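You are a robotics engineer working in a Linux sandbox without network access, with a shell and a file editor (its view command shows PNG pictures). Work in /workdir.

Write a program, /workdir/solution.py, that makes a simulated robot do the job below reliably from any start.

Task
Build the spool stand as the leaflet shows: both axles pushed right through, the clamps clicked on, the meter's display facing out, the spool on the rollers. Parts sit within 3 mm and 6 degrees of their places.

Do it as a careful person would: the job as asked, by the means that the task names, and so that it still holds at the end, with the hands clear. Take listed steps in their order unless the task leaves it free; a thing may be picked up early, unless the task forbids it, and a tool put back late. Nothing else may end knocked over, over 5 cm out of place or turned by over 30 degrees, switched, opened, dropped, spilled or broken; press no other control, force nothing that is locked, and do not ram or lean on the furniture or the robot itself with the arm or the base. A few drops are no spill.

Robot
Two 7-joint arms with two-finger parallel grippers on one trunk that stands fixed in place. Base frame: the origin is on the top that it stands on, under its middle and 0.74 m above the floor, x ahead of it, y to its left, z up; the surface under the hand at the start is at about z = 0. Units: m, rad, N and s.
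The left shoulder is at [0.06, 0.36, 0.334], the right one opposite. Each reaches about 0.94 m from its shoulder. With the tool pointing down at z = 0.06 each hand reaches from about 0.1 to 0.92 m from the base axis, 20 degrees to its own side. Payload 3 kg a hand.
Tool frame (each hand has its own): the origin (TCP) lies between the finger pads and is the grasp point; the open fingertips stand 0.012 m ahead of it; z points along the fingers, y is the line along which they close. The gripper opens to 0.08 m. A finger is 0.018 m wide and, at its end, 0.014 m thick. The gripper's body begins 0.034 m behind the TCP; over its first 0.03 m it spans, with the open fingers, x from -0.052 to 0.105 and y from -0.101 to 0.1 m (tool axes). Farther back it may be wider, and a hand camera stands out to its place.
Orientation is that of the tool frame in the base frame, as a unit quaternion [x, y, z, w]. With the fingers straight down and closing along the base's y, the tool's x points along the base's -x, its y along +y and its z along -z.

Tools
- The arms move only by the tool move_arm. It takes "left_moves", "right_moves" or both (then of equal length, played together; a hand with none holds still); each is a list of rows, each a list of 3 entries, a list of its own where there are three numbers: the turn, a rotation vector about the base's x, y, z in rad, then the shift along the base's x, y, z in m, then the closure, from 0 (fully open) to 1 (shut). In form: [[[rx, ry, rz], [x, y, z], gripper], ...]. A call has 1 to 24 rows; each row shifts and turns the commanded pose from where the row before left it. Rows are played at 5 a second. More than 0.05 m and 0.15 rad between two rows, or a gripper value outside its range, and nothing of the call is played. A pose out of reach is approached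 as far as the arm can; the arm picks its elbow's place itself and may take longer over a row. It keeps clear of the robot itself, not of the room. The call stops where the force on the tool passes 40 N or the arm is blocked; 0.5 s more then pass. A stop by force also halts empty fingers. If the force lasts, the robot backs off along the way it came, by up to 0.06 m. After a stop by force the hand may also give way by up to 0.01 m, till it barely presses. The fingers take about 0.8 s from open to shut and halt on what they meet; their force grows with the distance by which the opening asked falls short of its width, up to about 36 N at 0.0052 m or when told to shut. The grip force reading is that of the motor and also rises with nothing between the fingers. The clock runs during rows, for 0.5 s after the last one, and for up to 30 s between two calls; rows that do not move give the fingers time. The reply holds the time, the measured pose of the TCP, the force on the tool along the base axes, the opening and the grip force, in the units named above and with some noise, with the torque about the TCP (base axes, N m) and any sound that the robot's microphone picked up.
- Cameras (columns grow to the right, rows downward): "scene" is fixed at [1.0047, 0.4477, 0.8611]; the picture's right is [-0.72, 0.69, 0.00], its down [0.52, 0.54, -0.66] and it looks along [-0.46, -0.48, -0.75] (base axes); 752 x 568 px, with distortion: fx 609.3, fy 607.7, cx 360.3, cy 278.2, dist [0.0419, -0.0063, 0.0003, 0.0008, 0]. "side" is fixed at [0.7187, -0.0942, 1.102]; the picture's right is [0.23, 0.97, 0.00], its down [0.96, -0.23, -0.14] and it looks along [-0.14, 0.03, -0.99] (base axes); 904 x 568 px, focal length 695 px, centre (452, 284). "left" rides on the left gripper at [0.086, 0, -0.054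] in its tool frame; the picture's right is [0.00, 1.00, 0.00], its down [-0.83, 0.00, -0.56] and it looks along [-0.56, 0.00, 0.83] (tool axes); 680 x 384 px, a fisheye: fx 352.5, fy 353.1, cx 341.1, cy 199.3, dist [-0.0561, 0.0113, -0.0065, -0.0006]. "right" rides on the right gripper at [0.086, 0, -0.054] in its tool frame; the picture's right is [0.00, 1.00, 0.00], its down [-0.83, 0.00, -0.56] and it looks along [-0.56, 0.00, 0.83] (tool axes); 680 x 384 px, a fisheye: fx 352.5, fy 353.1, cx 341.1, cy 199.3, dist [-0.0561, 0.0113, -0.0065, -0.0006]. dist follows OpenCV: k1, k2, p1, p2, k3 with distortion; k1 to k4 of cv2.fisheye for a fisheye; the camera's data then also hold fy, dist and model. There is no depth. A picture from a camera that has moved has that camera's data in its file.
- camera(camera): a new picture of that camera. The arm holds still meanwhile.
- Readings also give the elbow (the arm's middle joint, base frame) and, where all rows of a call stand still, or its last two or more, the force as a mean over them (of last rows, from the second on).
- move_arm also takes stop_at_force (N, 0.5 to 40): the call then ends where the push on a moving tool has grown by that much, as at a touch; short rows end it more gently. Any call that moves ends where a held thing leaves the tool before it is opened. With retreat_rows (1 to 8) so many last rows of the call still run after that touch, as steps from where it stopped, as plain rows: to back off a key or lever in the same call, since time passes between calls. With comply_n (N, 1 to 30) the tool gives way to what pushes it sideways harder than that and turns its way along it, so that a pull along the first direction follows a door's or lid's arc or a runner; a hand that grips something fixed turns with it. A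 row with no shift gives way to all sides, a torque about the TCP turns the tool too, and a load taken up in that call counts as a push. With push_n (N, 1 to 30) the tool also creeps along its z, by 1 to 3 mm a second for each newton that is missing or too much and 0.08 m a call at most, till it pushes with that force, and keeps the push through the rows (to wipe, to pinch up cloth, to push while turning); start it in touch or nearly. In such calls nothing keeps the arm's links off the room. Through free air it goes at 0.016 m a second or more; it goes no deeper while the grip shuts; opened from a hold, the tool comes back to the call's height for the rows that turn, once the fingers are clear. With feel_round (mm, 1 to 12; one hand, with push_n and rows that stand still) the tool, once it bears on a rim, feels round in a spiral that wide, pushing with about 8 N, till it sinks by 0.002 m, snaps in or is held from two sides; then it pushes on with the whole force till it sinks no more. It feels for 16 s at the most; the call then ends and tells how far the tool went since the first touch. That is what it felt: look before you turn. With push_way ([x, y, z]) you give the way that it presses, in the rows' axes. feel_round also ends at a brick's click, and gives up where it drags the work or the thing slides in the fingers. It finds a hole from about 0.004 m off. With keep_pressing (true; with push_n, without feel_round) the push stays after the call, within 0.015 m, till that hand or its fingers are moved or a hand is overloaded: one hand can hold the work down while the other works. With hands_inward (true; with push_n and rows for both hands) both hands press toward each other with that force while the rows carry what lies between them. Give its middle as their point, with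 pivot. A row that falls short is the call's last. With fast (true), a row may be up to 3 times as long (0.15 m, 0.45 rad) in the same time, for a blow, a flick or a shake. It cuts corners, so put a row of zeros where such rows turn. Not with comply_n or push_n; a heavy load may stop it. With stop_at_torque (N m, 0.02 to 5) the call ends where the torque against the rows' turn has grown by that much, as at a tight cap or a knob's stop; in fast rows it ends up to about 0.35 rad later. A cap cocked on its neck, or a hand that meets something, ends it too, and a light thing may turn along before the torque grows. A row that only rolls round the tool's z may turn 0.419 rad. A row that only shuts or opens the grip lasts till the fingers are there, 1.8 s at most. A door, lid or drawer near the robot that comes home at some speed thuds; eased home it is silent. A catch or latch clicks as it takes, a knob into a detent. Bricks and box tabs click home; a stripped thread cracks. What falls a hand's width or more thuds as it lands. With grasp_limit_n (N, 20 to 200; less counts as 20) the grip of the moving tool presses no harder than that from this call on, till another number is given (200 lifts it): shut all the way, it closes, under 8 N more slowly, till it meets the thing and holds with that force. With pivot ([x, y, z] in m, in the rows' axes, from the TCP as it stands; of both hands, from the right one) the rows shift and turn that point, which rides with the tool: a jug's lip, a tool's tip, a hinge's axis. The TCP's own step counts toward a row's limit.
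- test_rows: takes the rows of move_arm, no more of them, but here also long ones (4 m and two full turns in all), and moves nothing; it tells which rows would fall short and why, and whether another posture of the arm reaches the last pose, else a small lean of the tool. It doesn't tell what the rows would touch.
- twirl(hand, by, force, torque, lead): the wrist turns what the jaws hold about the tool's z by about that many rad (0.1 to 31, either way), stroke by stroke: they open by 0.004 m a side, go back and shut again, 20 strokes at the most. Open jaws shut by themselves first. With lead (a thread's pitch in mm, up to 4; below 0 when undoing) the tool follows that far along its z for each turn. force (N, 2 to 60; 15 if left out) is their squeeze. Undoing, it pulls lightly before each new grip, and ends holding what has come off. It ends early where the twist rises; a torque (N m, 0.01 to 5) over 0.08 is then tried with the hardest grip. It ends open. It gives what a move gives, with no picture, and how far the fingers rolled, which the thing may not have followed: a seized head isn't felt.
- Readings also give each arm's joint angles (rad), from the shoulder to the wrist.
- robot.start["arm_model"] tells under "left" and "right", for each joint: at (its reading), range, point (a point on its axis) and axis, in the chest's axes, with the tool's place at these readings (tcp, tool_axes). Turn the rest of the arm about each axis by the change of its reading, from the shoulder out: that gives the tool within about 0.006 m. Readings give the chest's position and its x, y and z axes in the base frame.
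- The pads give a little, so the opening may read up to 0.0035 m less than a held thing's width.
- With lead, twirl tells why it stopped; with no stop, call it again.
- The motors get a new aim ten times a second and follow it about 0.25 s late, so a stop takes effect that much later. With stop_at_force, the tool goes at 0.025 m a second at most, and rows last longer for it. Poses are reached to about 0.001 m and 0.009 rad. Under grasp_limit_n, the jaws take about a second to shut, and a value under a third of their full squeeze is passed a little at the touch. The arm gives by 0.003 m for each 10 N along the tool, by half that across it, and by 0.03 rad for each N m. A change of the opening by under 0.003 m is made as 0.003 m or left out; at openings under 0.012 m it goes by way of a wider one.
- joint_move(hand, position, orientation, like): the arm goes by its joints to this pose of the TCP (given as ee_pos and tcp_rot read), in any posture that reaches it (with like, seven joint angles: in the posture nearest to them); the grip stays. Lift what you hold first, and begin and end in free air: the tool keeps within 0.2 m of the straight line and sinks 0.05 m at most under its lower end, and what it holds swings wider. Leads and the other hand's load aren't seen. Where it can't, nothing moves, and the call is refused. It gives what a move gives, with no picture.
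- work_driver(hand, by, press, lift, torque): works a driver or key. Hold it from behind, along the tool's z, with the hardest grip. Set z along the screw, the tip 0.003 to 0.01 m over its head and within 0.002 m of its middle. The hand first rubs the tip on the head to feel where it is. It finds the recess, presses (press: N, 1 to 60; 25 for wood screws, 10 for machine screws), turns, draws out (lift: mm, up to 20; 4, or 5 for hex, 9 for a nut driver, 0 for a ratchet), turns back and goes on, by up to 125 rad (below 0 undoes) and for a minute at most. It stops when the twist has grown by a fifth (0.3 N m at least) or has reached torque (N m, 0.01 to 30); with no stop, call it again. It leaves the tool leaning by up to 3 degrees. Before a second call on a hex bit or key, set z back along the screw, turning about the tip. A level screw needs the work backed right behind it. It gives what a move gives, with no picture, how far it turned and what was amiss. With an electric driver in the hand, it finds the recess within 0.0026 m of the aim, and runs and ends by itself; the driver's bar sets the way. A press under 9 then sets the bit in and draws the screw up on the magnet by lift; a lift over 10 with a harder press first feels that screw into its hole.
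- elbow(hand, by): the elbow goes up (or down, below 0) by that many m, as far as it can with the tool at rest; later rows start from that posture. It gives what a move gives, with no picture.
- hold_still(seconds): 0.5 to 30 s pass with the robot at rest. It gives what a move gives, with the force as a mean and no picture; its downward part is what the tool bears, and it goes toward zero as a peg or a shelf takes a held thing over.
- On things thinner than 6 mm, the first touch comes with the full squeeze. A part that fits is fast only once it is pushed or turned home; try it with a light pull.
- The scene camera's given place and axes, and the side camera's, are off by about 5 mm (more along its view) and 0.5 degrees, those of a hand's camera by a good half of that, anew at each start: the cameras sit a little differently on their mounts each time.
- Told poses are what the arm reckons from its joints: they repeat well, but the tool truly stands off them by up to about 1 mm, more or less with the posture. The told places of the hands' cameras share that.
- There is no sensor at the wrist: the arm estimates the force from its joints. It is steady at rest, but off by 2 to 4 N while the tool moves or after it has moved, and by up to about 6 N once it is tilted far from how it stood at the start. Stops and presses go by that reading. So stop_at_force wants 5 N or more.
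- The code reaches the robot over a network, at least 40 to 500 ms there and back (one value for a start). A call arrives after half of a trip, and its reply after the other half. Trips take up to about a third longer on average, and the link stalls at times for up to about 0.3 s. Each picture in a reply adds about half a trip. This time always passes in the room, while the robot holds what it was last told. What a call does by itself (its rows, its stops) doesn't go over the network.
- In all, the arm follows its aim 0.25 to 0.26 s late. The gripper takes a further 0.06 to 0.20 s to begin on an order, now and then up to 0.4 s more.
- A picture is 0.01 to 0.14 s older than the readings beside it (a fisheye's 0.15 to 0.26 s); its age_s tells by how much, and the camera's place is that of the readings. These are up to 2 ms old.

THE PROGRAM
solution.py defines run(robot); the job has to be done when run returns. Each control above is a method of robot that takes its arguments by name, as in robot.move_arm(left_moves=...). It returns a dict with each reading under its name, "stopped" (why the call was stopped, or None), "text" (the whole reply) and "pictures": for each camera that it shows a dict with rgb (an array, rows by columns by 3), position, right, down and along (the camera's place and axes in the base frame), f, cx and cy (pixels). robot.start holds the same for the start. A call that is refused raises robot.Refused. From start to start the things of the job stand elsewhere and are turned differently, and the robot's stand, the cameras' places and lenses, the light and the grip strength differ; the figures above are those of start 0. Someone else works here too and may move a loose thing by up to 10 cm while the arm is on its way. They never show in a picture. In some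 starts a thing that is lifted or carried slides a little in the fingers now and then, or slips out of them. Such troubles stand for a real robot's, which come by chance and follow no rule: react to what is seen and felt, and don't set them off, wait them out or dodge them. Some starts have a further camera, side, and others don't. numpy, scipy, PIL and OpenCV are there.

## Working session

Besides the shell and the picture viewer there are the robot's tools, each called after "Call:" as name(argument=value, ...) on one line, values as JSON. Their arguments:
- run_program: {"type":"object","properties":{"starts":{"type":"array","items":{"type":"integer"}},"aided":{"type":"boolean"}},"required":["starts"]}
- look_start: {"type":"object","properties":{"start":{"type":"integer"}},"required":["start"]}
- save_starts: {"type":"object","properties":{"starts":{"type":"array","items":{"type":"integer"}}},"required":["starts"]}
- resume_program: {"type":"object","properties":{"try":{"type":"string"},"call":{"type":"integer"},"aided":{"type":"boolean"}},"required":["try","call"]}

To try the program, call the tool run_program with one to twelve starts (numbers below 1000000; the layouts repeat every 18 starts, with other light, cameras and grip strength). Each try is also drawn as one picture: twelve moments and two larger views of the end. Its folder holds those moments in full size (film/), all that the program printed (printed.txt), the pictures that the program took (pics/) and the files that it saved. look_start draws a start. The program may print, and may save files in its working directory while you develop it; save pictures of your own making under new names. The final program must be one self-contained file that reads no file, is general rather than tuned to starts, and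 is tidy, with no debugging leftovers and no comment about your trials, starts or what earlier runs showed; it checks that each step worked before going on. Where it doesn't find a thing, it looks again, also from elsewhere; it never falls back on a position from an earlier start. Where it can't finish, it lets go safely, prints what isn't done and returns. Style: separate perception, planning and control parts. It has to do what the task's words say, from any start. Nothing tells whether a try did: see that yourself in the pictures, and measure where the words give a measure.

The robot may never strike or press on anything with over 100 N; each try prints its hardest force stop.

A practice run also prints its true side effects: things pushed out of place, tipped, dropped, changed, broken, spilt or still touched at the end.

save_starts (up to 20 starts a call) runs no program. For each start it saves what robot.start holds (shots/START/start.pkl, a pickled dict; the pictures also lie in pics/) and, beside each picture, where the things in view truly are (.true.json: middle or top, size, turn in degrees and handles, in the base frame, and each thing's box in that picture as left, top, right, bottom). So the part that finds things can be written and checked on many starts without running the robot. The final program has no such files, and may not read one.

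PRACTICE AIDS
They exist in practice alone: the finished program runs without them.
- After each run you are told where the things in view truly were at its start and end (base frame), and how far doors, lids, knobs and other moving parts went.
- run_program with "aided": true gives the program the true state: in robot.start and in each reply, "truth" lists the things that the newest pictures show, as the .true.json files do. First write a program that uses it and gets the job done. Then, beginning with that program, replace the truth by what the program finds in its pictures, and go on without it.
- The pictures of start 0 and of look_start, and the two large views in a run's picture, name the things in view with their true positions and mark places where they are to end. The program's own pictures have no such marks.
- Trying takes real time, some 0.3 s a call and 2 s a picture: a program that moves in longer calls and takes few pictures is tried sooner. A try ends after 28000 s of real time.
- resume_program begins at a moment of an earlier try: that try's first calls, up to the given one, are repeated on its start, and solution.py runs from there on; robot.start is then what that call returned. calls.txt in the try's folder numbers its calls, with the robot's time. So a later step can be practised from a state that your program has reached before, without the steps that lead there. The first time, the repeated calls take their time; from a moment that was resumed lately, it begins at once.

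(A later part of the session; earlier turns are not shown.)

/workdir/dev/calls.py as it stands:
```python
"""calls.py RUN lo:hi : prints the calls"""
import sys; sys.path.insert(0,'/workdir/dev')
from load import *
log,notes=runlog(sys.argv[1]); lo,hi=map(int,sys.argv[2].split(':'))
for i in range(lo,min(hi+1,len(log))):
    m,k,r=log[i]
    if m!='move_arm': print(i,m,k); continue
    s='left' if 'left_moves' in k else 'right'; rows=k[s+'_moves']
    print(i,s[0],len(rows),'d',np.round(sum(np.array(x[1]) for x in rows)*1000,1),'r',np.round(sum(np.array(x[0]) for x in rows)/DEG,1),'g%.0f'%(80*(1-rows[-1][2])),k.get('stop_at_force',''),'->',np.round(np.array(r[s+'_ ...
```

Call:
run_program(starts=[87,89,90,91,93,95,96,101,106,82,83,80], aided=true)

```text
start 87: the program ran to its end; ended at 1212 s after 540 calls; force stops 0; side effects: stand roller1 is still touched; picture: runs/037_start87/film.png
truly, at the start (base frame, m): side cheek middle [0.55, -0.455, 0.027], turned 90.0 degrees; side cheek middle [0.55, -0.393, 0.027], turned 90.0 degrees; red bearing middle [0.589, -0.315, 0.019], turned 0.0 degrees; red bearing middle [0.589, -0.255, 0.019], turned 0.0 degrees; red bearing middle [0.519, -0.315, 0.019], turned 0.0 degrees; red bearing middle [0.519, -0.255, 0.019], turned 0.0 degrees; flanged roller middle [0.429, -0.285, 0.026], turned 0.0 degrees; knobbed axle middle [0.594, 0.172, 0.021], turned 0.0 degrees; flanged roller middle [0.359, -0.285, 0.026], turned 0.0 degrees; knobbed axle middle [0.534, 0.172, 0.021], turned 0.0 degrees; desiccant cartridge middle [0.57, -0.185, 0.022], turned 90.0 degrees; humidity meter middle [0.579, 0.346, 0.024], turned 37.0 degrees; filament guide middle [0.42, -0.185, 0.048], turned 90.0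 degrees; sample spool middle [0.41, 0.27, 0.08], turned -142.0 degrees; bearing clamp middle [0.395, -0.455, 0.022], turned 90.0 degrees; bearing clamp middle [0.395, -0.393, 0.022], turned 90.0 degrees
truly, at the end (base frame, m): side cheek middle [0.5, -0.095, 0.037], turned 90.0 degrees; side cheek middle [0.501, -0.024, 0.037], turned 90.0 degrees; red bearing middle [0.54, -0.095, 0.052], turned 0.0 degrees; red bearing middle [0.54, -0.024, 0.052], turned 0.0 degrees; red bearing middle [0.46, -0.095, 0.052], turned 0.0 degrees; red bearing middle [0.46, -0.024, 0.052], turned 0.0 degrees; flanged roller middle [0.48, -0.401, 0.336], turned -59.0 degrees; knobbed axle middle [0.595, 0.172, 0.021], turned 0.0 degrees; flanged roller middle [0.36, -0.285, 0.026], turned 0.0 degrees; knobbed axle middle [0.535, 0.172, 0.021], turned 0.0 degrees; desiccant cartridge middle [0.501, -0.059, 0.032], turned -90.0 degrees; humidity meter middle [0.579, 0.346, 0.024], turned 37.0 degrees; filament guide middle [0.421, -0.185, 0.048], turned 90.0 degrees; sample spool middle [0.41, 0.27, 0.08], turned -180.0 degrees; bearing clamp middle [0.396, -0.455, 0.022], turned 90.0 degrees; bearing clamp middle [0.396, -0.393, 0.022], turned 90.0 degrees
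cartridge: the cartridge has slid in the hand
roller: the right hand missed the roller
roller: there is no place to put it down
Stopped: the roller could not be put in. Not done: roller, roller, axle, axle, clamp, clamp, guide, meter, spool
calls 540 pics 95 cpu 311

start 89: the program ran to its end; ended at 1373 s after 740 calls; force stops 0; side effects: none; picture: runs/037_start89/film.png
truly, at the start (base frame, m): side cheek middle [0.55, -0.405, 0.027], turned 90.0 degrees; side cheek middle [0.55, -0.343, 0.027], turned 90.0 degrees; red bearing middle [0.589, -0.265, 0.019], turned 0.0 degrees; red bearing middle [0.589, -0.205, 0.019], turned 0.0 degrees; red bearing middle [0.519, -0.265, 0.019], turned 0.0 degrees; red bearing middle [0.519, -0.205, 0.019], turned 0.0 degrees; flanged roller middle [0.429, -0.235, 0.026], turned 0.0 degrees; knobbed axle middle [0.594, 0.222, 0.021], turned 0.0 degrees; flanged roller middle [0.359, -0.235, 0.026], turned 0.0 degrees; knobbed axle middle [0.534, 0.222, 0.021], turned 0.0 degrees; desiccant cartridge middle [0.57, -0.135, 0.022], turned 90.0 degrees; humidity meter middle [0.525, 0.488, 0.016], turned -99.0 degrees; filament guide middle [0.42, -0.135, 0.048], turned 90.0 degrees; sample spool middle [0.41, 0.32, 0.08], turned -149.0 degrees; bearing clamp middle [0.395, -0.405, 0.022], turned 90.0 degrees; bearing clamp middle [0.395, -0.343, 0.022], turned 90.0 degrees
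truly, at the end (base frame, m): side cheek middle [0.5, -0.046, 0.036], turned 90.0 degrees; side cheek middle [0.5, 0.026, 0.036], turned 90.0 degrees; red bearing middle [0.54, -0.046, 0.052], turned -1.0 degrees; red bearing middle [0.541, 0.026, 0.052], turned -1.0 degrees; red bearing middle [0.46, -0.046, 0.052], turned -179.0 degrees; red bearing middle [0.46, 0.026, 0.052], turned 0.0 degrees; flanged roller middle [0.459, -0.01, 0.051], turned -2.0 degrees; knobbed axle middle [0.541, -0.004, 0.051], turned 180.0 degrees; flanged roller middle [0.541, -0.01, 0.051], turned 0.0 degrees; knobbed axle middle [0.46, -0.004, 0.051], turned 0.0 degrees; desiccant cartridge middle [0.5, -0.01, 0.032], turned 90.0 degrees; humidity meter middle [0.583, -0.01, 0.034], turned 90.0 degrees; filament guide middle [0.415, -0.01, 0.058], turned 90.0 degrees; sample spool middle [0.5, -0.009, 0.122], turned 0.0 degrees; bearing clamp middle [0.5, -0.046, 0.058], turned 90.0 degrees; bearing clamp middle [0.5, 0.026, 0.058], turned 90.0 degrees
meter: the meter did not go in
calls 740 pics 140 cpu 319

start 90: the program ran to its end; ended at 618 s after 301 calls; force stops 0; side effects: none; picture: runs/037_start90/film.png
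truly, at the start (base frame, m): side cheek middle [0.55, -0.405, 0.027], turned 90.0 degrees; side cheek middle [0.55, -0.343, 0.027], turned 90.0 degrees; red bearing middle [0.589, -0.265, 0.019], turned 0.0 degrees; red bearing middle [0.589, -0.205, 0.019], turned 0.0 degrees; red bearing middle [0.519, -0.265, 0.019], turned 0.0 degrees; red bearing middle [0.519, -0.205, 0.019], turned 0.0 degrees; flanged roller middle [0.429, -0.235, 0.026], turned 0.0 degrees; knobbed axle middle [0.594, 0.222, 0.021], turned 0.0 degrees; flanged roller middle [0.359, -0.235, 0.026], turned 0.0 degrees; knobbed axle middle [0.534, 0.222, 0.021], turned 0.0 degrees; desiccant cartridge middle [0.57, -0.135, 0.022], turned 90.0 degrees; humidity meter middle [0.553, 0.408, 0.024], turned 125.0 degrees; filament guide middle [0.42, -0.135, 0.048], turned 90.0 degrees; sample spool middle [0.41, 0.32, 0.08], turned -142.0 degrees; bearing clamp middle [0.395, -0.405, 0.022], turned 90.0 degrees; bearing clamp middle [0.395, -0.343, 0.022], turned 90.0 degrees
truly, at the end (base frame, m): side cheek middle [0.55, -0.405, 0.027], turned 90.0 degrees; side cheek middle [0.55, -0.343, 0.027], turned 90.0 degrees; red bearing middle [0.589, -0.265, 0.019], turned 0.0 degrees; red bearing middle [0.589, -0.205, 0.019], turned 0.0 degrees; red bearing middle [0.519, -0.265, 0.019], turned 0.0 degrees; red bearing middle [0.519, -0.205, 0.019], turned 0.0 degrees; flanged roller middle [0.429, -0.235, 0.026], turned 0.0 degrees; knobbed axle middle [0.595, 0.222, 0.021], turned 0.0 degrees; flanged roller middle [0.359, -0.235, 0.026], turned 0.0 degrees; knobbed axle middle [0.535, 0.222, 0.021], turned 0.0 degrees; desiccant cartridge middle [0.52, -0.129, 0.022], turned -69.0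 degrees; humidity meter middle [0.553, 0.408, 0.024], turned 125.0 degrees; filament guide middle [0.42, -0.135, 0.048], turned 90.0 degrees; sample spool middle [0.41, 0.32, 0.08], turned -144.0 degrees; bearing clamp middle [0.395, -0.405, 0.022], turned 90.0 degrees; bearing clamp middle [0.395, -0.343, 0.022], turned 90.0 degrees
cartridge: the cartridge did not go in
Traceback (most recent call last):
  File "solution.py", line 2234, in run
    try: _run(_Rec(robot))
         ~~~~^^^^^^^^^^^^^
  File "solution.py", line 2208, in run
    job.build()
    ~~~~~~~~~^^
  File "solution.py", line 2193, in build
    self.carry_out(step)
    ~~~~~~~~~~~~~~^^^^^^
  File "solution.py", line 2292, in _co
    _carry_out(job, step)
    ~~~~~~~~~~^^^^^^^^^^^
  File "solution.py", line 2177, in carry_out
    self.advance(step)
    ~~~~~~~~~~~~^^^^^^
  File "solution.py", line 2251, in _w
    if len(_LOG) - _BEGAN.setdefault(step, len(_LOG)) > 260: raise Exception("dev: too many calls in step %d" % STEPS.index(step))
                                                             ^^^^^^^^^^^^^^^^^^^^^^^^^^^^^^^^^^^^^^^^^^^^^^^^^^^^^^^^^^^^^^^^^^^^^
Exception: dev: too many calls in step 0

calls 301 pics 43 cpu 168

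start 91: the program ran to its end; ended at 1449 s after 619 calls; force stops 0; side effects: none; picture: runs/037_start91/film.png
truly, at the start (base frame, m): side cheek middle [0.55, -0.405, 0.027], turned 90.0 degrees; side cheek middle [0.55, -0.343, 0.027], turned 90.0 degrees; red bearing middle [0.589, -0.265, 0.019], turned 0.0 degrees; red bearing middle [0.589, -0.205, 0.019], turned 0.0 degrees; red bearing middle [0.519, -0.265, 0.019], turned 0.0 degrees; red bearing middle [0.519, -0.205, 0.019], turned 0.0 degrees; flanged roller middle [0.429, -0.235, 0.026], turned 0.0 degrees; knobbed axle middle [0.595, 0.221, 0.021], turned 0.0 degrees; flanged roller middle [0.359, -0.235, 0.026], turned 0.0 degrees; knobbed axle middle [0.535, 0.221, 0.021], turned 0.0 degrees; desiccant cartridge middle [0.57, -0.135, 0.022], turned 90.0 degrees; humidity meter middle [0.639, 0.439, 0.022], turned 65.0 degrees; filament guide middle [0.42, -0.135, 0.048], turned 90.0 degrees; sample spool middle [0.41, 0.32, 0.08], turned -137.0 degrees; bearing clamp middle [0.395, -0.405, 0.022], turned 90.0 degrees; bearing clamp middle [0.395, -0.343, 0.022], turned 90.0 degrees
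truly, at the end (base frame, m): side cheek middle [0.5, -0.046, 0.036], turned 90.0 degrees; side cheek middle [0.5, 0.026, 0.036], turned 90.0 degrees; red bearing middle [0.54, -0.046, 0.052], turned 0.0 degrees; red bearing middle [0.54, 0.026, 0.052], turned 0.0 degrees; red bearing middle [0.459, -0.046, 0.052], turned 0.0 degrees; red bearing middle [0.46, 0.026, 0.052], turned 0.0 degrees; flanged roller middle [0.459, -0.01, 0.051], turned 0.0 degrees; knobbed axle middle [0.541, -0.006, 0.051], turned 0.0 degrees; flanged roller middle [0.541, -0.011, 0.051], turned 180.0 degrees; knobbed axle middle [0.459, -0.006, 0.051], turned 0.0 degrees; desiccant cartridge middle [0.5, -0.01, 0.032], turned 90.0 degrees; humidity meter middle [0.583, -0.01, 0.034], turned 90.0 degrees; filament guide middle [0.415, -0.01, 0.058], turned 90.0 degrees; sample spool middle [0.5, -0.009, 0.122], turned 0.0 degrees; bearing clamp middle [0.5, -0.046, 0.058], turned 90.0 degrees; bearing clamp middle [0.5, 0.026, 0.058], turned 90.0 degrees
calls 619 pics 122 cpu 303

start 93: the program ran to its end; ended at 1620 s after 820 calls; force stops 0; side effects: none; picture: runs/037_start93/film.png
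truly, at the start (base frame, m): side cheek middle [0.55, -0.405, 0.027], turned 90.0 degrees; side cheek middle [0.55, -0.343, 0.027], turned 90.0 degrees; red bearing middle [0.589, -0.265, 0.019], turned 0.0 degrees; red bearing middle [0.589, -0.205, 0.019], turned 0.0 degrees; red bearing middle [0.519, -0.265, 0.019], turned 0.0 degrees; red bearing middle [0.519, -0.205, 0.019], turned 0.0 degrees; flanged roller middle [0.429, -0.235, 0.026], turned 0.0 degrees; knobbed axle middle [0.595, 0.221, 0.021], turned 0.0 degrees; flanged roller middle [0.359, -0.235, 0.026], turned 0.0 degrees; knobbed axle middle [0.535, 0.221, 0.021], turned 0.0 degrees; desiccant cartridge middle [0.57, -0.135, 0.022], turned 90.0 degrees; humidity meter middle [0.613, 0.458, 0.007], turned -136.0 degrees; filament guide middle [0.42, -0.135, 0.048], turned 90.0 degrees; sample spool middle [0.41, 0.32, 0.08], turned -134.0 degrees; bearing clamp middle [0.395, -0.405, 0.022], turned 90.0 degrees; bearing clamp middle [0.395, -0.343, 0.022], turned 90.0 degrees
truly, at the end (base frame, m): side cheek middle [0.5, -0.047, 0.036], turned 90.0 degrees; side cheek middle [0.5, 0.026, 0.036], turned 90.0 degrees; red bearing middle [0.541, -0.047, 0.052], turned 0.0 degrees; red bearing middle [0.541, 0.026, 0.052], turned 0.0 degrees; red bearing middle [0.46, -0.047, 0.052], turned 0.0 degrees; red bearing middle [0.46, 0.026, 0.052], turned 0.0 degrees; flanged roller middle [0.459, -0.01, 0.051], turned -180.0 degrees; knobbed axle middle [0.541, -0.006, 0.051], turned 0.0 degrees; flanged roller middle [0.541, -0.01, 0.051], turned 0.0 degrees; knobbed axle middle [0.46, -0.006, 0.051], turned 0.0 degrees; desiccant cartridge middle [0.5, -0.011, 0.032], turned 90.0 degrees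; humidity meter middle [0.583, -0.011, 0.034], turned 90.0 degrees; filament guide middle [0.415, -0.011, 0.058], turned 90.0 degrees; sample spool middle [0.5, -0.011, 0.122], turned 0.0 degrees; bearing clamp middle [0.5, -0.047, 0.058], turned 90.0 degrees; bearing clamp middle [0.5, 0.026, 0.058], turned -90.0 degrees
roller: the right hand missed the roller
roller: the roller did not go in
meter: the meter has slid in the hand
calls 820 pics 152 cpu 354

start 95: the program ran to its end; ended at 2209 s after 934 calls; force stops 0; side effects: none; picture: runs/037_start95/film.png
truly, at the start (base frame, m): side cheek middle [0.55, -0.455, 0.027], turned 90.0 degrees; side cheek middle [0.55, -0.393, 0.027], turned 90.0 degrees; red bearing middle [0.589, -0.315, 0.019], turned 0.0 degrees; red bearing middle [0.589, -0.255, 0.019], turned 0.0 degrees; red bearing middle [0.519, -0.315, 0.019], turned 0.0 degrees; red bearing middle [0.519, -0.255, 0.019], turned 0.0 degrees; flanged roller middle [0.429, -0.285, 0.026], turned 0.0 degrees; knobbed axle middle [0.594, 0.171, 0.021], turned 0.0 degrees; flanged roller middle [0.359, -0.285, 0.026], turned 0.0 degrees; knobbed axle middle [0.534, 0.171, 0.021], turned 0.0 degrees; desiccant cartridge middle [0.57, -0.185, 0.022], turned 90.0 degrees; humidity meter middle [0.618, 0.302, 0.024], turned 173.0 degrees; filament guide middle [0.42, -0.185, 0.048], turned 90.0 degrees; sample spool middle [0.41, 0.27, 0.08], turned -140.0 degrees; bearing clamp middle [0.395, -0.455, 0.022], turned 90.0 degrees; bearing clamp middle [0.395, -0.393, 0.022], turned 90.0 degrees
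truly, at the end (base frame, m): side cheek middle [0.5, -0.096, 0.036], turned 90.0 degrees; side cheek middle [0.501, -0.024, 0.036], turned 90.0 degrees; red bearing middle [0.541, -0.097, 0.052], turned -1.0 degrees; red bearing middle [0.541, -0.024, 0.052], turned 0.0 degrees; red bearing middle [0.46, -0.097, 0.052], turned 0.0 degrees; red bearing middle [0.46, -0.024, 0.052], turned 0.0 degrees; flanged roller middle [0.46, -0.06, 0.051], turned 180.0 degrees; knobbed axle middle [0.541, -0.056, 0.051], turned 0.0 degrees; flanged roller middle [0.541, -0.06, 0.051], turned -180.0 degrees; knobbed axle middle [0.46, -0.056, 0.051], turned 0.0 degrees; desiccant cartridge middle [0.501, -0.061, 0.032], turned 90.0 degrees; humidity meter middle [0.583, -0.06, 0.034], turned 90.0 degrees; filament guide middle [0.416, -0.06, 0.058], turned 90.0 degrees; sample spool middle [0.5, -0.061, 0.122], turned 180.0 degrees; bearing clamp middle [0.5, -0.096, 0.058], turned 91.0 degrees; bearing clamp middle [0.501, -0.024, 0.058], turned 90.0 degrees
roller: the right hand missed the roller
guide: the guide is not where it was
guide: there is no way to take hold of the guide
calls 934 pics 178 cpu 425

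start 96: the program ran to its end; ended at 1288 s after 691 calls; force stops 0; side effects: none; picture: runs/037_start96/film.png
truly, at the start (base frame, m): side cheek middle [0.624, -0.448, 0.027], turned 5.0 degrees; side cheek middle [0.55, -0.343, 0.027], turned 90.0 degrees; red bearing middle [0.589, -0.265, 0.019], turned 0.0 degrees; red bearing middle [0.589, -0.205, 0.019], turned 0.0 degrees; red bearing middle [0.519, -0.265, 0.019], turned 0.0 degrees; red bearing middle [0.519, -0.205, 0.019], turned 0.0 degrees; flanged roller middle [0.429, -0.235, 0.026], turned 0.0 degrees; knobbed axle middle [0.595, 0.221, 0.021], turned 0.0 degrees; flanged roller middle [0.359, -0.235, 0.026], turned 0.0 degrees; knobbed axle middle [0.535, 0.221, 0.021], turned 0.0 degrees; desiccant cartridge middle [0.57, -0.135, 0.022], turned 90.0 degrees; humidity meter middle [0.5, 0.459, 0.016], turned -58.0 degrees; filament guide middle [0.42, -0.135, 0.048], turned 90.0 degrees; sample spool middle [0.41, 0.32, 0.08], turned -3.0 degrees; bearing clamp middle [0.395, -0.405, 0.022], turned 90.0 degrees; bearing clamp middle [0.395, -0.343, 0.022], turned 90.0 degrees
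truly, at the end (base frame, m): side cheek middle [0.5, -0.046, 0.036], turned -90.0 degrees; side cheek middle [0.5, 0.026, 0.036], turned 90.0 degrees; red bearing middle [0.54, -0.047, 0.052], turned 0.0 degrees; red bearing middle [0.54, 0.025, 0.052], turned 1.0 degrees; red bearing middle [0.459, -0.047, 0.052], turned 0.0 degrees; red bearing middle [0.459, 0.026, 0.052], turned 0.0 degrees; flanged roller middle [0.459, -0.01, 0.051], turned -1.0 degrees; knobbed axle middle [0.54, -0.006, 0.051], turned 0.0 degrees; flanged roller middle [0.54, -0.01, 0.051], turned -180.0 degrees; knobbed axle middle [0.459, -0.006, 0.051], turned 0.0 degrees; desiccant cartridge middle [0.5, -0.01, 0.032], turned 90.0 degrees; humidity meter middle [0.583, -0.01, 0.034], turned 90.0 degrees; filament guide middle [0.415, -0.01, 0.058], turned 90.0 degrees; sample spool middle [0.5, -0.01, 0.122], turned 1.0 degrees; bearing clamp middle [0.5, -0.046, 0.058], turned 90.0 degrees; bearing clamp middle [0.5, 0.026, 0.058], turned 90.0 degrees
meter: the meter did not go in
calls 691 pics 133 cpu 257

start 101: the program ran to its end; ended at 1312 s after 708 calls; force stops 0; side effects: none; picture: runs/037_start101/film.png
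truly, at the start (base frame, m): side cheek middle [0.55, -0.505, 0.027], turned 90.0 degrees; side cheek middle [0.55, -0.443, 0.027], turned 90.0 degrees; red bearing middle [0.589, -0.365, 0.019], turned 0.0 degrees; red bearing middle [0.589, -0.305, 0.019], turned 0.0 degrees; red bearing middle [0.519, -0.365, 0.019], turned 0.0 degrees; red bearing middle [0.519, -0.305, 0.019], turned 0.0 degrees; flanged roller middle [0.429, -0.335, 0.026], turned 0.0 degrees; knobbed axle middle [0.594, 0.122, 0.021], turned 0.0 degrees; flanged roller middle [0.359, -0.335, 0.026], turned 0.0 degrees; knobbed axle middle [0.534, 0.122, 0.021], turned 0.0 degrees; desiccant cartridge middle [0.57, -0.235, 0.022], turned 90.0 degrees; humidity meter middle [0.633, 0.249, 0.024], turned -145.0 degrees; filament guide middle [0.42, -0.235, 0.048], turned 90.0 degrees; sample spool middle [0.41, 0.22, 0.08], turned -140.0 degrees; bearing clamp middle [0.395, -0.505, 0.022], turned 90.0 degrees; bearing clamp middle [0.395, -0.443, 0.022], turned 90.0 degrees
truly, at the end (base frame, m): side cheek middle [0.5, -0.146, 0.036], turned 90.0 degrees; side cheek middle [0.5, -0.074, 0.036], turned 90.0 degrees; red bearing middle [0.541, -0.146, 0.052], turned 0.0 degrees; red bearing middle [0.541, -0.074, 0.052], turned -1.0 degrees; red bearing middle [0.46, -0.147, 0.052], turned 0.0 degrees; red bearing middle [0.46, -0.074, 0.052], turned 0.0 degrees; flanged roller middle [0.46, -0.109, 0.051], turned 0.0 degrees; knobbed axle middle [0.541, -0.106, 0.051], turned 0.0 degrees; flanged roller middle [0.541, -0.11, 0.051], turned -180.0 degrees; knobbed axle middle [0.46, -0.106, 0.051], turned 0.0 degrees; desiccant cartridge middle [0.501, -0.11, 0.032], turned 90.0 degrees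; humidity meter middle [0.583, -0.11, 0.034], turned 90.0 degrees; filament guide middle [0.415, -0.11, 0.058], turned 90.0 degrees; sample spool middle [0.5, -0.11, 0.122], turned 180.0 degrees; bearing clamp middle [0.5, -0.146, 0.058], turned 90.0 degrees; bearing clamp middle [0.5, -0.074, 0.058], turned 90.0 degrees
cartridge: the cartridge is not where it was
calls 708 pics 137 cpu 258

start 106: the program ran to its end; ended at 1462 s after 675 calls; force stops 0; side effects: none; picture: runs/037_start106/film.png
truly, at the start (base frame, m): side cheek middle [0.816, -0.215, 0.027], turned -145.0 degrees; side cheek middle [0.702, -0.207, 0.027], turned 135.0 degrees; red bearing middle [0.675, -0.125, 0.019], turned 45.0 degrees; red bearing middle [0.632, -0.082, 0.019], turned 45.0 degrees; red bearing middle [0.625, -0.174, 0.019], turned 45.0 degrees; red bearing middle [0.583, -0.132, 0.019], turned 45.0 degrees; flanged roller middle [0.54, -0.217, 0.026], turned 45.0 degrees; knobbed axle middle [0.334, 0.223, 0.021], turned 45.0 degrees; flanged roller middle [0.491, -0.266, 0.026], turned 45.0 degrees; knobbed axle middle [0.292, 0.181, 0.021], turned 45.0 degrees; desiccant cartridge middle [0.569, -0.046, 0.022], turned 135.0 degrees; humidity meter middle [0.298, 0.358, 0.007], turned 139.0 degrees; filament guide middle [0.463, -0.152, 0.048], turned 135.0 degrees; sample spool middle [0.134, 0.163, 0.08], turned -89.0 degrees; bearing clamp middle [0.636, -0.361, 0.022], turned 135.0 degrees; bearing clamp middle [0.593, -0.317, 0.022], turned 135.0 degrees
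truly, at the end (base frame, m): side cheek middle [0.457, -0.032, 0.037], turned 135.0 degrees; side cheek middle [0.406, 0.019, 0.037], turned 135.0 degrees; red bearing middle [0.486, -0.004, 0.052], turned 45.0 degrees; red bearing middle [0.435, 0.047, 0.052], turned 45.0 degrees; red bearing middle [0.429, -0.061, 0.052], turned -135.0 degrees; red bearing middle [0.378, -0.009, 0.052], turned 45.0 degrees; flanged roller middle [0.403, -0.035, 0.051], turned 45.0 degrees; knobbed axle middle [0.457, 0.024, 0.051], turned 45.0 degrees; flanged roller middle [0.46, 0.022, 0.051], turned -134.0 degrees; knobbed axle middle [0.4, -0.032, 0.051], turned 44.0 degrees; desiccant cartridge middle [0.431, -0.007, 0.032], turned 135.0 degrees; humidity meter middle [0.298, 0.358, 0.007], turned 139.0 degrees; filament guide middle [0.46, -0.149, 0.048], turned 135.0 degrees; sample spool middle [0.134, 0.163, 0.08], turned -51.0 degrees; bearing clamp middle [0.48, -0.06, 0.022], turned 134.0 degrees; bearing clamp middle [0.406, 0.019, 0.058], turned 135.0 degrees
bearing: the bearing did not go in
clamp: there is no way to take hold of the clamp
Stopped: the clamp could not be put in. Not done: clamp, guide, meter, spool
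calls 675 pics 131 cpu 531

start 82: the program ran to its end; ended at 1619 s after 785 calls; force stops 0; side effects: none; picture: runs/037_start82/film.png
truly, at the start (base frame, m): side cheek middle [0.55, -0.405, 0.027], turned 90.0 degrees; side cheek middle [0.55, -0.343, 0.027], turned 90.0 degrees; red bearing middle [0.589, -0.265, 0.019], turned 0.0 degrees; red bearing middle [0.589, -0.205, 0.019], turned 0.0 degrees; red bearing middle [0.519, -0.265, 0.019], turned 0.0 degrees; red bearing middle [0.519, -0.205, 0.019], turned 0.0 degrees; flanged roller middle [0.429, -0.235, 0.026], turned 0.0 degrees; knobbed axle middle [0.594, 0.222, 0.021], turned 0.0 degrees; flanged roller middle [0.359, -0.235, 0.026], turned 0.0 degrees; knobbed axle middle [0.534, 0.222, 0.021], turned 0.0 degrees; desiccant cartridge middle [0.57, -0.135, 0.022], turned 90.0 degrees; humidity meter middle [0.564, 0.455, 0.007], turned 175.0 degrees; filament guide middle [0.42, -0.135, 0.048], turned 90.0 degrees; sample spool middle [0.41, 0.32, 0.08], turned -142.0 degrees; bearing clamp middle [0.395, -0.405, 0.022], turned 90.0 degrees; bearing clamp middle [0.395, -0.343, 0.022], turned 90.0 degrees
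truly, at the end (base frame, m): side cheek middle [0.5, -0.047, 0.036], turned 90.0 degrees; side cheek middle [0.5, 0.025, 0.036], turned 90.0 degrees; red bearing middle [0.54, -0.047, 0.052], turned 0.0 degrees; red bearing middle [0.54, 0.026, 0.052], turned -1.0 degrees; red bearing middle [0.459, -0.047, 0.052], turned 1.0 degrees; red bearing middle [0.459, 0.025, 0.052], turned 1.0 degrees; flanged roller middle [0.459, -0.01, 0.051], turned -180.0 degrees; knobbed axle middle [0.54, -0.006, 0.051], turned 0.0 degrees; flanged roller middle [0.541, -0.01, 0.051], turned -180.0 degrees; knobbed axle middle [0.459, -0.007, 0.051], turned 0.0 degrees; desiccant cartridge middle [0.5, -0.011, 0.032], turned 90.0 degrees; humidity meter middle [0.583, -0.01, 0.034], turned 91.0 degrees; filament guide middle [0.415, -0.011, 0.058], turned 90.0 degrees; sample spool middle [0.5, -0.011, 0.122], turned 0.0 degrees; bearing clamp middle [0.5, -0.047, 0.058], turned 90.0 degrees; bearing clamp middle [0.5, 0.025, 0.058], turned 91.0 degrees
roller: the roller did not go in
calls 785 pics 141 cpu 366

start 83: the program ran to its end; ended at 1838 s after 748 calls; force stops 0; side effects: none; picture: runs/037_start83/film.png
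truly, at the start (base frame, m): side cheek middle [0.55, -0.505, 0.027], turned 90.0 degrees; side cheek middle [0.55, -0.443, 0.027], turned 90.0 degrees; red bearing middle [0.589, -0.365, 0.019], turned 0.0 degrees; red bearing middle [0.589, -0.305, 0.019], turned 0.0 degrees; red bearing middle [0.519, -0.365, 0.019], turned 0.0 degrees; red bearing middle [0.519, -0.305, 0.019], turned 0.0 degrees; flanged roller middle [0.429, -0.335, 0.026], turned 0.0 degrees; knobbed axle middle [0.594, 0.122, 0.021], turned 0.0 degrees; flanged roller middle [0.359, -0.335, 0.026], turned 0.0 degrees; knobbed axle middle [0.534, 0.122, 0.021], turned 0.0 degrees; desiccant cartridge middle [0.57, -0.235, 0.022], turned 90.0 degrees; humidity meter middle [0.633, 0.249, 0.024], turned -145.0 degrees; filament guide middle [0.42, -0.235, 0.048], turned 90.0 degrees; sample spool middle [0.41, 0.22, 0.08], turned -140.0 degrees; bearing clamp middle [0.395, -0.505, 0.022], turned 90.0 degrees; bearing clamp middle [0.395, -0.443, 0.022], turned 90.0 degrees
truly, at the end (base frame, m): side cheek middle [0.501, -0.147, 0.037], turned 90.0 degrees; side cheek middle [0.501, -0.075, 0.037], turned 90.0 degrees; red bearing middle [0.54, -0.147, 0.052], turned 0.0 degrees; red bearing middle [0.541, -0.075, 0.052], turned 0.0 degrees; red bearing middle [0.461, -0.147, 0.052], turned 0.0 degrees; red bearing middle [0.461, -0.075, 0.052], turned 0.0 degrees; flanged roller middle [0.46, -0.112, 0.051], turned 0.0 degrees; knobbed axle middle [0.595, 0.121, 0.021], turned 0.0 degrees; flanged roller middle [0.542, -0.112, 0.051], turned -180.0 degrees; knobbed axle middle [0.373, 0.031, 0.015], turned -21.0 degrees; desiccant cartridge middle [0.501, -0.111, 0.032], turned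 90.0 degrees; humidity meter middle [0.633, 0.249, 0.024], turned -145.0 degrees; filament guide middle [0.42, -0.235, 0.048], turned 90.0 degrees; sample spool middle [0.41, 0.22, 0.08], turned -22.0 degrees; bearing clamp middle [0.395, -0.505, 0.022], turned 90.0 degrees; bearing clamp middle [0.395, -0.443, 0.022], turned 90.0 degrees
cartridge: the cartridge did not go in
bearing: the bearing has moved
bearing: the bearing is not where it was
roller: the roller did not go in
axle: the right hand missed the axle
Traceback (most recent call last):
  File "solution.py", line 2234, in run
    try: _run(_Rec(robot))
         ~~~~^^^^^^^^^^^^^
  File "solution.py", line 2208, in run
    job.build()
    ~~~~~~~~~^^
  File "solution.py", line 2193, in build
    self.carry_out(step)
    ~~~~~~~~~~~~~~^^^^^^
  File "solution.py", line 2292, in _co
    _carry_out(job, step)
    ~~~~~~~~~~^^^^^^^^^^^
  File "solution.py", line 2177, in carry_out
    self.advance(step)
    ~~~~~~~~~~~~^^^^^^
  File "solution.py", line 2251, in _w
    if len(_LOG) - _BEGAN.setdefault(step, len(_LOG)) > 260: raise Exception("dev: too many calls in step %d" % STEPS.index(step))
                                                             ^^^^^^^^^^^^^^^^^^^^^^^^^^^^^^^^^^^^^^^^^^^^^^^^^^^^^^^^^^^^^^^^^^^^^
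Exception: dev: too many calls in step 9

calls 748 pics 134 cpu 406

start 80: the program ran to its end; ended at 1298 s after 534 calls; force stops 0; side effects: none; picture: runs/037_start80/film.png
truly, at the start (base frame, m): side cheek middle [0.55, -0.405, 0.027], turned 90.0 degrees; side cheek middle [0.55, -0.343, 0.027], turned 90.0 degrees; red bearing middle [0.589, -0.265, 0.019], turned 0.0 degrees; red bearing middle [0.589, -0.205, 0.019], turned 0.0 degrees; red bearing middle [0.519, -0.265, 0.019], turned 0.0 degrees; red bearing middle [0.519, -0.205, 0.019], turned 0.0 degrees; flanged roller middle [0.429, -0.235, 0.026], turned 0.0 degrees; knobbed axle middle [0.595, 0.221, 0.021], turned 0.0 degrees; flanged roller middle [0.359, -0.235, 0.026], turned 0.0 degrees; knobbed axle middle [0.535, 0.221, 0.021], turned 0.0 degrees; desiccant cartridge middle [0.57, -0.135, 0.022], turned 90.0 degrees; humidity meter middle [0.63, 0.393, 0.024], turned -139.0 degrees; filament guide middle [0.42, -0.135, 0.048], turned 90.0 degrees; sample spool middle [0.41, 0.32, 0.08], turned -139.0 degrees; bearing clamp middle [0.395, -0.405, 0.022], turned 90.0 degrees; bearing clamp middle [0.395, -0.343, 0.022], turned 90.0 degrees
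truly, at the end (base frame, m): side cheek middle [0.5, -0.046, 0.037], turned 90.0 degrees; side cheek middle [0.5, 0.026, 0.037], turned 90.0 degrees; red bearing middle [0.539, -0.046, 0.052], turned 0.0 degrees; red bearing middle [0.54, 0.026, 0.052], turned 0.0 degrees; red bearing middle [0.459, -0.046, 0.052], turned 0.0 degrees; red bearing middle [0.46, 0.026, 0.052], turned 0.0 degrees; flanged roller middle [0.461, -0.011, 0.051], turned 0.0 degrees; knobbed axle middle [0.514, 0.365, 0.015], turned -92.0 degrees; flanged roller middle [0.54, -0.011, 0.051], turned -180.0 degrees; knobbed axle middle [0.518, 0.107, 0.015], turned -44.0 degrees; desiccant cartridge middle [0.5, -0.01, 0.032], turned 90.0 degrees; humidity meter middle [0.63, 0.393, 0.024], turned -139.0 degrees; filament guide middle [0.439, 0.15, 0.048], turned 124.0 degrees; sample spool middle [0.41, 0.32, 0.08], turned -158.0 degrees; bearing clamp middle [0.395, -0.405, 0.022], turned 90.0 degrees; bearing clamp middle [0.395, -0.343, 0.022], turned 90.0 degrees
Stopped: the axle could not be put in. Not done: axle, axle, clamp, clamp, guide, meter, spool
calls 534 pics 90 cpu 481
```

```bash
cd /workdir && export OMP_NUM_THREADS=1 && python dev/story.py 037_start87 7 | cut -c1-170 | uniq -f1 | head -50; echo ----90; python dev/story.py 037_start90 0 | cut -c1-170 | head -60
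```

```text
   345 confirm roller 0.84 0.93 T[ 429 -285   26] y0 t90 e[-1.   1.6 -0.1]
   350 confirm roller 0.88 0.82 T[ 429 -285   26] y0 t90 e[-1.1  0.5 -0.5]
   355 grip r X24 spot(0, 0, 0) pose[   0.    1.    3.  119. -119.   15.]
   357 drop 0
   357 trouble the roller slipped out of the hand
   386 found roller 0.52  T[ 430 -267   27] y-5 t96 e[-0.9  1.2 -1.2]
   394 confirm roller 0.72 0.94 T[ 430 -267   27] y-5 t96 e[-3.9  2.3 -3.1]
   399 confirm roller 0.80 0.88 T[ 430 -267   27] y-5 t96 e[-0.8  0.8 -0.2]
   405 trouble the right hand missed the roller
   409 confirm roller 0.69 0.92 T[ 430 -267   27] y-4 t96 e[-4.3  2.7 -3.1]
   415 confirm roller 0.78 0.86 T[ 430 -267   27] y-4 t96 e[-1.   0.7 -0.2]
   422 trouble the right hand missed the roller
   427 confirm roller 0.73 0.91 T[ 430 -267   27] y-4 t96 e[-4.   2.5 -3.1]
   431 confirm roller 0.81 0.97 T[ 430 -267   27] y-4 t96 e[-0.3  1.4  0.1]
   437 trouble the right hand missed the roller
   441 confirm roller 0.79 0.92 T[ 430 -267   27] y-4 t96 e[-4.   2.5 -3.1]
   447 confirm roller 0.84 0.87 T[ 430 -267   27] y-4 t96 e[-1.4  0.9 -0.4]
   454 trouble the right hand missed the roller
   459 confirm roller 0.69 0.93 T[ 430 -267   27] y-4 t96 e[-4.3  2.4 -3.1]
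   463 confirm roller 0.80 0.95 T[ 430 -267   27] y-4 t96 e[-0.4  1.3  0.2]
   470 trouble the right hand missed the roller
   474 confirm roller 0.84 0.91 T[ 429 -267   27] y-4 t96 e[-1.3  1.3 -1.2]
   478 confirm roller 0.83 0.96 T[ 429 -267   27] y-4 t96 e[0.4 1.3 0.2]
   484 trouble the right hand missed the roller
   488 confirm roller 0.74 0.93 T[ 429 -267   27] y-4 t96 e[-3.1  2.6 -3.1]
   494 confirm roller 0.80 0.88 T[ 429 -267   27] y-4 t96 e[-0.6  0.7 -0.4]
   501 trouble the right hand missed the roller
   509 confirm roller 0.81 0.96 T[ 429 -267   27] y-5 t96 e[ 0.3  2.3 -3. ]
   514 confirm roller 0.79 0.85 T[ 429 -267   27] y-5 t96 e[-0.2  0.7 -0.6]
   520 trouble the right hand missed the roller
   524 confirm roller 0.86 0.96 T[ 429 -267   27] y-5 t96 e[ 1.1  1.9 -2.8]
   528 confirm roller 0.88 0.89 T[ 429 -267   27] y-5 t96 e[-0.1  0.5 -0.8]
   532 grip r X24 spot(0, 0, 0) pose[   0.   -1.    4. -119. -119.  -16.]
   537 held roller 3.00  T[456 -59 103] y-17 t83 e[-0.1  1.6  0.5]
   537 held roller 0.00  T[456 -59 103] y-17 t83 e[-0.1  1.6  0.5]
   537 trouble there is no place to put it down
----90
   32 confirm cartridge 0.93 1.00 T[ 570 -135   22] y90 t0 e[-0.1 -0.2 -0. ]
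   35 confirm cartridge 0.77 0.88 T[ 570 -135   22] y90 t0 e[ 0.1 -0.3  0.1]
   41 grip r Y36 spot(0, 0, 20) pose[ -0.   0.  27. 180.   0.   0.]
   43 drop 0
   43 trouble the cartridge slipped out of the hand
   46 seated cartridge 0.42  T[ 541 -120   26] y89 t90 e[-39.1 110.3  10.6]
   53 seated cartridge 0.54  T[ 541 -120   26] y89 t90 e[-43.3 111.5   9.6]
   81 found cartridge 0.57  T[ 541 -120   26] y89 t90 e[0.6 0.1 0.1]
   85 confirm cartridge 0.81 0.91 T[ 541 -120   26] y89 t90 e[-0.3  0.1 -0. ]
   89 confirm cartridge 0.73 0.91 T[ 541 -120   26] y89 t90 e[-1.7  0.  -0.3]
   94 grip l Z28 spot(0, 0, 14) pose[ 1. -0. 14. 90. -0. -0.]
   103 confirm cartridge 0.85 0.93 T[443 129  26] y135 t90 e[-0.2 -0.5 -0.1]
   106 confirm cartridge 0.79 0.74 T[443 129  26] y135 t90 e[1.  0.8 0.1]
   111 grip l X28 spot(0, 0, 4) pose[ -0.   7.   2.  58.  58. -76.]
   113 trouble the cartridge slipped out of the hand
   136 found cartridge 0.59  T[466 116  22] y-35 t180 e[ 0.8 -0.5 -0.9]
   139 confirm cartridge 0.86 0.75 T[466 116  22] y-35 t180 e[ 1.   0.6 -0.1]
   143 confirm cartridge 0.74 0.93 T[466 116  22] y-35 t180 e[-0.4 -0.5 -0.1]
   148 grip r X28 spot(0, 0, 4) pose[ -0.   0.   4.  -0.  -0. -90.]
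   151 trouble the cartridge slipped out of the hand
   177 found cartridge 0.56  T[ 496 -108   22] y-176 t90 e[ 2.1 -1.  -0.1]
   180 confirm cartridge 0.97 0.88 T[ 496 -108   22] y-176 t90 e[ 1.7 -1.2  0. ]
   184 confirm cartridge 0.69 0.95 T[ 496 -108   22] y-176 t90 e[-1.1 -2.2 -0.4]
   190 grip l Z28 spot(0, 0, 14) pose[  6.   0.  14. -69. -69.  69.]
   203 confirm cartridge 0.84 0.91 T[442 129  22] y-135 t90 e[ 0.7 -0.6 -0.1]
   206 confirm cartridge 0.70 0.87 T[442 129  22] y-135 t90 e[ 0.4 -1.4  0.1]
   210 grip r Y36 spot(0, 0, 20) pose[  6.   0.  24. 166.  -0. -69.]
   225 confirm cartridge 0.88 0.95 T[399 169  22] y67 t90 e[ 0.  -1.4 -0. ]
   229 confirm cartridge 0.72 0.85 T[399 169  22] y67 t90 e[ 0.3 -0.3  1.9]
   233 grip l Y36 spot(0, 0, 20) pose[  5.   0.  25. 166.  -0. -69.]
   245 confirm cartridge 0.91 0.57 T[557 107  22] y-67 t0 e[ 0.1 -0.5  1.6]
   249 confirm cartridge 0.69 0.69 T[557 107  22] y-67 t0 e[ 0.6 -1.3  2.6]
   253 grip r Y36 spot(0, 0, 20) pose[ -1.   0.  27.   0. 180.   0.]
   256 held cartridge 3.00  T[501  -9  51] y-90 t12 e[-1.3 -1.4  2.5]
   259 held cartridge 0.00  T[501  -9  50] y-92 t13 e[-3.  -1.2  2.6]
   264 push 6.6 [-5.6  0.1  3.3]
   271 push 6.5 [-2.   1.1  2.5]
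   276 push 6.8 [-2.4 -0.3  4.5]
   283 push 8.1 [-6.1 -2.1  4.2]
   290 push 8.4 [ 1.4 -0.1  4.4]
   292 trouble the cartridge did not go in
```

```bash
cd /workdir && cat dev/story.py | cut -c1-220; sed -n 1,12p dev/notes.py | cut -c1-200
```

```text
"""story.py RUN [step..] : one line per step; with steps, one line per event"""
import sys; sys.path.insert(0,'/workdir/dev')
from load import *
from notes import truth_err
log,notes=runlog(sys.argv[1]); want=[int(a) for a in sys.argv[2:]]
def near_truth(i,kind,pose):
    while i>0 and log[i][0]!='camera': i-=1
    T=[t for t in (log[i][2].get('truth') or []) if kind_of(t)==kind]
    if not T: return ''
    m=carry(pose,KIND[kind].shape.middle); t=min(T,key=lambda t:np.linalg.norm(np.array(t['centre'])-m))
    return 'T%s y%d t%s e%s'%(np.round(np.array(t['centre'])*1000).astype(int),t['yaw'],t.get('tilt'),np.round((m-t['centre'])*1000,1))
ev=[]; cur=None; first=0
def flush(step,i):
    global ev,first
    if step in want:
        for e in ev: print('  ',*e)
    elif not want and any(e[1] in('drop','trouble','failed','hand') for e in ev):
        print(step,STEPS[step].kind.name,'%d:%d'%(first,i),' '.join({'trouble':'!'+str(e[2]).split(' ',2)[-1][:14].replace(' ','_')}.get(e[1],e[1] if e[1]!='grip' else 'g'+e[2].split()[1]) for e in ev if e[1] not in('con
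    ev=[]; first=i
pend=[]; held=None
for i,what,kind,pose,x,y in notes:
    if what=='state':
        if cur is not None and x!=cur: flush(cur,last)
        cur=x; last=i; ev+=pend; pend=[]
        for side,a in zip('lr',y['arms']):
            if a[4] is not None and (side,a[5][1])!=held:
                k=KIND[y['parts'][a[4]][0]]; g=k.grips[a[5][1]]; held=(side,a[5][1])
                ev.append((i,'grip','%s %s%d spot%s pose%s'%(side,'XYZ'[np.abs(g.axis).argmax()],g.width,g.spot,six(a[5][0]).round())))
        if all(a[4] is None for a in y['arms']): held=None
    elif what in('trouble','failed'): (ev if cur is not None and not pend else pend).append((i,what,y))
    elif what in('found','confirm','held','hand','seated') and kind in KIND and (i>30): pend.append((i,what,kind,'%.2f'%x,'%.2f'%y[0] if what=='confirm' else '',near_truth(i,kind,pose)))
    elif what=='push': pend.append((i,what,'%.1f'%x,y[1]))
    elif what in('click','drop'): pend.append((i,what,x))
    elif what=='misfit' and abs(y[1])<20: pend.append((i,what,np.round(y,1)))
    elif what=='stand' and x<0.6: pend.append((i,what,'%.2f'%x))
flush(cur,last)
"""notes.py RUN [kinds/whats filter] [-p idx,idx] : prints notes with errors against the truth; draws pictures"""
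import sys; sys.path.insert(0,'/workdir/dev')
from load import *
def fmt(x):
    if isinstance(x,(float,np.floating)): return '%.2f'%x
    if isinstance(x,np.ndarray): return str(np.round(six(x),1)) if x.shape==(4,4) else str(np.round(x,2))
    if isinstance(x,(tuple,list)): return '('+' '.join(fmt(y) for y in x)+')'
    return str(x)[:60]
def truth_err(log,i,kind,pose):
    if kind is None or pose is None or kind not in KIND: return None
    while i>0 and log[i][0]!='camera': i-=1
    m=carry(pose,KIND[kind].shape.middle); T=[t for t in (log[i][2].get('truth') or []) if kind_of(t)==kind]
```

```bash
cd /workdir && export OMP_NUM_THREADS=1 && python dev/calls.py 037_start87 400:405 | grep -v test_rows | cut -c1-170;  python dev/calls.py 037_start87 416:422 | grep -v test_rows| cut -c1-170; python dev/calls.py 037_start87 529:540 | grep -v test_rows| cut -c1-170; python dev/notes.py 037_start87 -p 394,399,528,537 >/dev/null
```

```text
400 r 3 d [  2.9   5.5 -10.9] r [-5.5 -0.5  2.7] g42  -> [ 429.2 -272.8   59.8] F [-1.9, 1.3, 3.3] w41.6  
401 r 2 d [0.6 0.9 0.1] r [0. 0. 0.] g42  -> [ 429.8 -272.1   59.8] F [-1.6, 1.4, 2.5] w41.6  
402 r 9 d [ -0.7   4.8 -29.1] r [0. 0. 0.] g42 8 -> [ 429.1 -267.4   31.1] F [-2.8, 0.7, 2.4] w41.6  
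403 r 2 d [0 0 0] r [0. 0. 0.] g0  -> [ 429.1 -267.4   31. ] F [-3.1, 0.7, 2.6] w31.7  
404 r 2 d [0 0 0] r [0. 0. 0.] g42  -> [ 429.1 -267.4   31. ] F [-2.8, 0.4, 2.4] w41.8  
405 r 6 d [ 1.1 -7.4 44.4] r [0. 0. 0.] g42  -> [ 429.8 -274.4   75.2] F [-1.0, 0.7, 1.7] w41.8  
416 r 3 d [  3.1   5.3 -10.8] r [-5.8 -0.5  2.8] g42  -> [ 429.1 -269.9   59.5] F [-1.2, 1.3, 1.6] w41.8  
417 r 2 d [ 0.5 -1.2 -0.2] r [0. 0. 0.] g42  -> [ 429.7 -270.7   59.6] F [-0.9, 1.3, 1.5] w41.8  
418 r 2 d [ 0.  -0.6 -0.1] r [0. 0. 0.] g42  -> [ 429.5 -272.1   59.7] F [-0.4, 1.7, 2.0] w41.8  
419 r 9 d [ -0.7   4.6 -29. ] r [0. 0. 0.] g42 8 -> [ 428.8 -266.7   30.8] F [-0.2, 0.6, 1.7] w41.8  
420 r 2 d [0 0 0] r [0. 0. 0.] g0  -> [ 428.8 -266.6   30.8] F [-1.0, 0.8, 1.4] w31.7  
421 r 2 d [0 0 0] r [0. 0. 0.] g42  -> [ 428.8 -266.7   30.7] F [-0.6, 0.7, 1.5] w41.8  
422 r 6 d [ 1.1 -7.1 44.4] r [0. 0. 0.] g42  -> [ 430.1 -273.9   74.9] F [-1.2, 2.1, 0.9] w41.8  
529 r 3 d [ -5.5   4.5 -11.7] r [-4.9 -3.5 -2.5] g52  -> [ 430.9 -271.    59.8] F [0.0, 0.4, 1.1] w51.7  
530 r 9 d [ -2.5   4.  -29.6] r [-0. -0.  0.] g52 8 -> [ 428.5 -267.    30.1] F [-1.0, 1.1, 2.0] w51.7  
531 r 2 d [0 0 0] r [0. 0. 0.] g0  -> [ 425.  -269.    29.7] F [-11.8, -4.4, 6.2] w23.3  
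532 r 3 d [ 0.  0. 20.] r [-0. -0.  0.] g0  -> [ 428.8 -266.7   50.5] F [-0.6, 2.2, 2.1] w23.1  
534 r 24 d [ 26.3 183.8  51. ] r [-14.3  -4.9 129.9] g0  -> [453.6 -82.9 101.7] F [-0.9, 2.0, 2.2] w23.1  
535 r 6 d [ 3.4 24.  -4.4] r [-3.9 -1.9 15.9] g0  -> [456.8 -58.9  97.4] F [0.3, 2.5, 1.7] w23.1  
536 elbow {'hand': 'right', 'by': 0.3}
537 camera {'camera': 'right'}
539 r 19 d [  23.2 -341.   232.6] r [ 21.    0.5 -87.4] g0  -> [ 481.1 -400.2  330. ] F [-1.1, 1.5, 2.0] w23.1  
540 elbow {'hand': 'right', 'by': 0.3}
```

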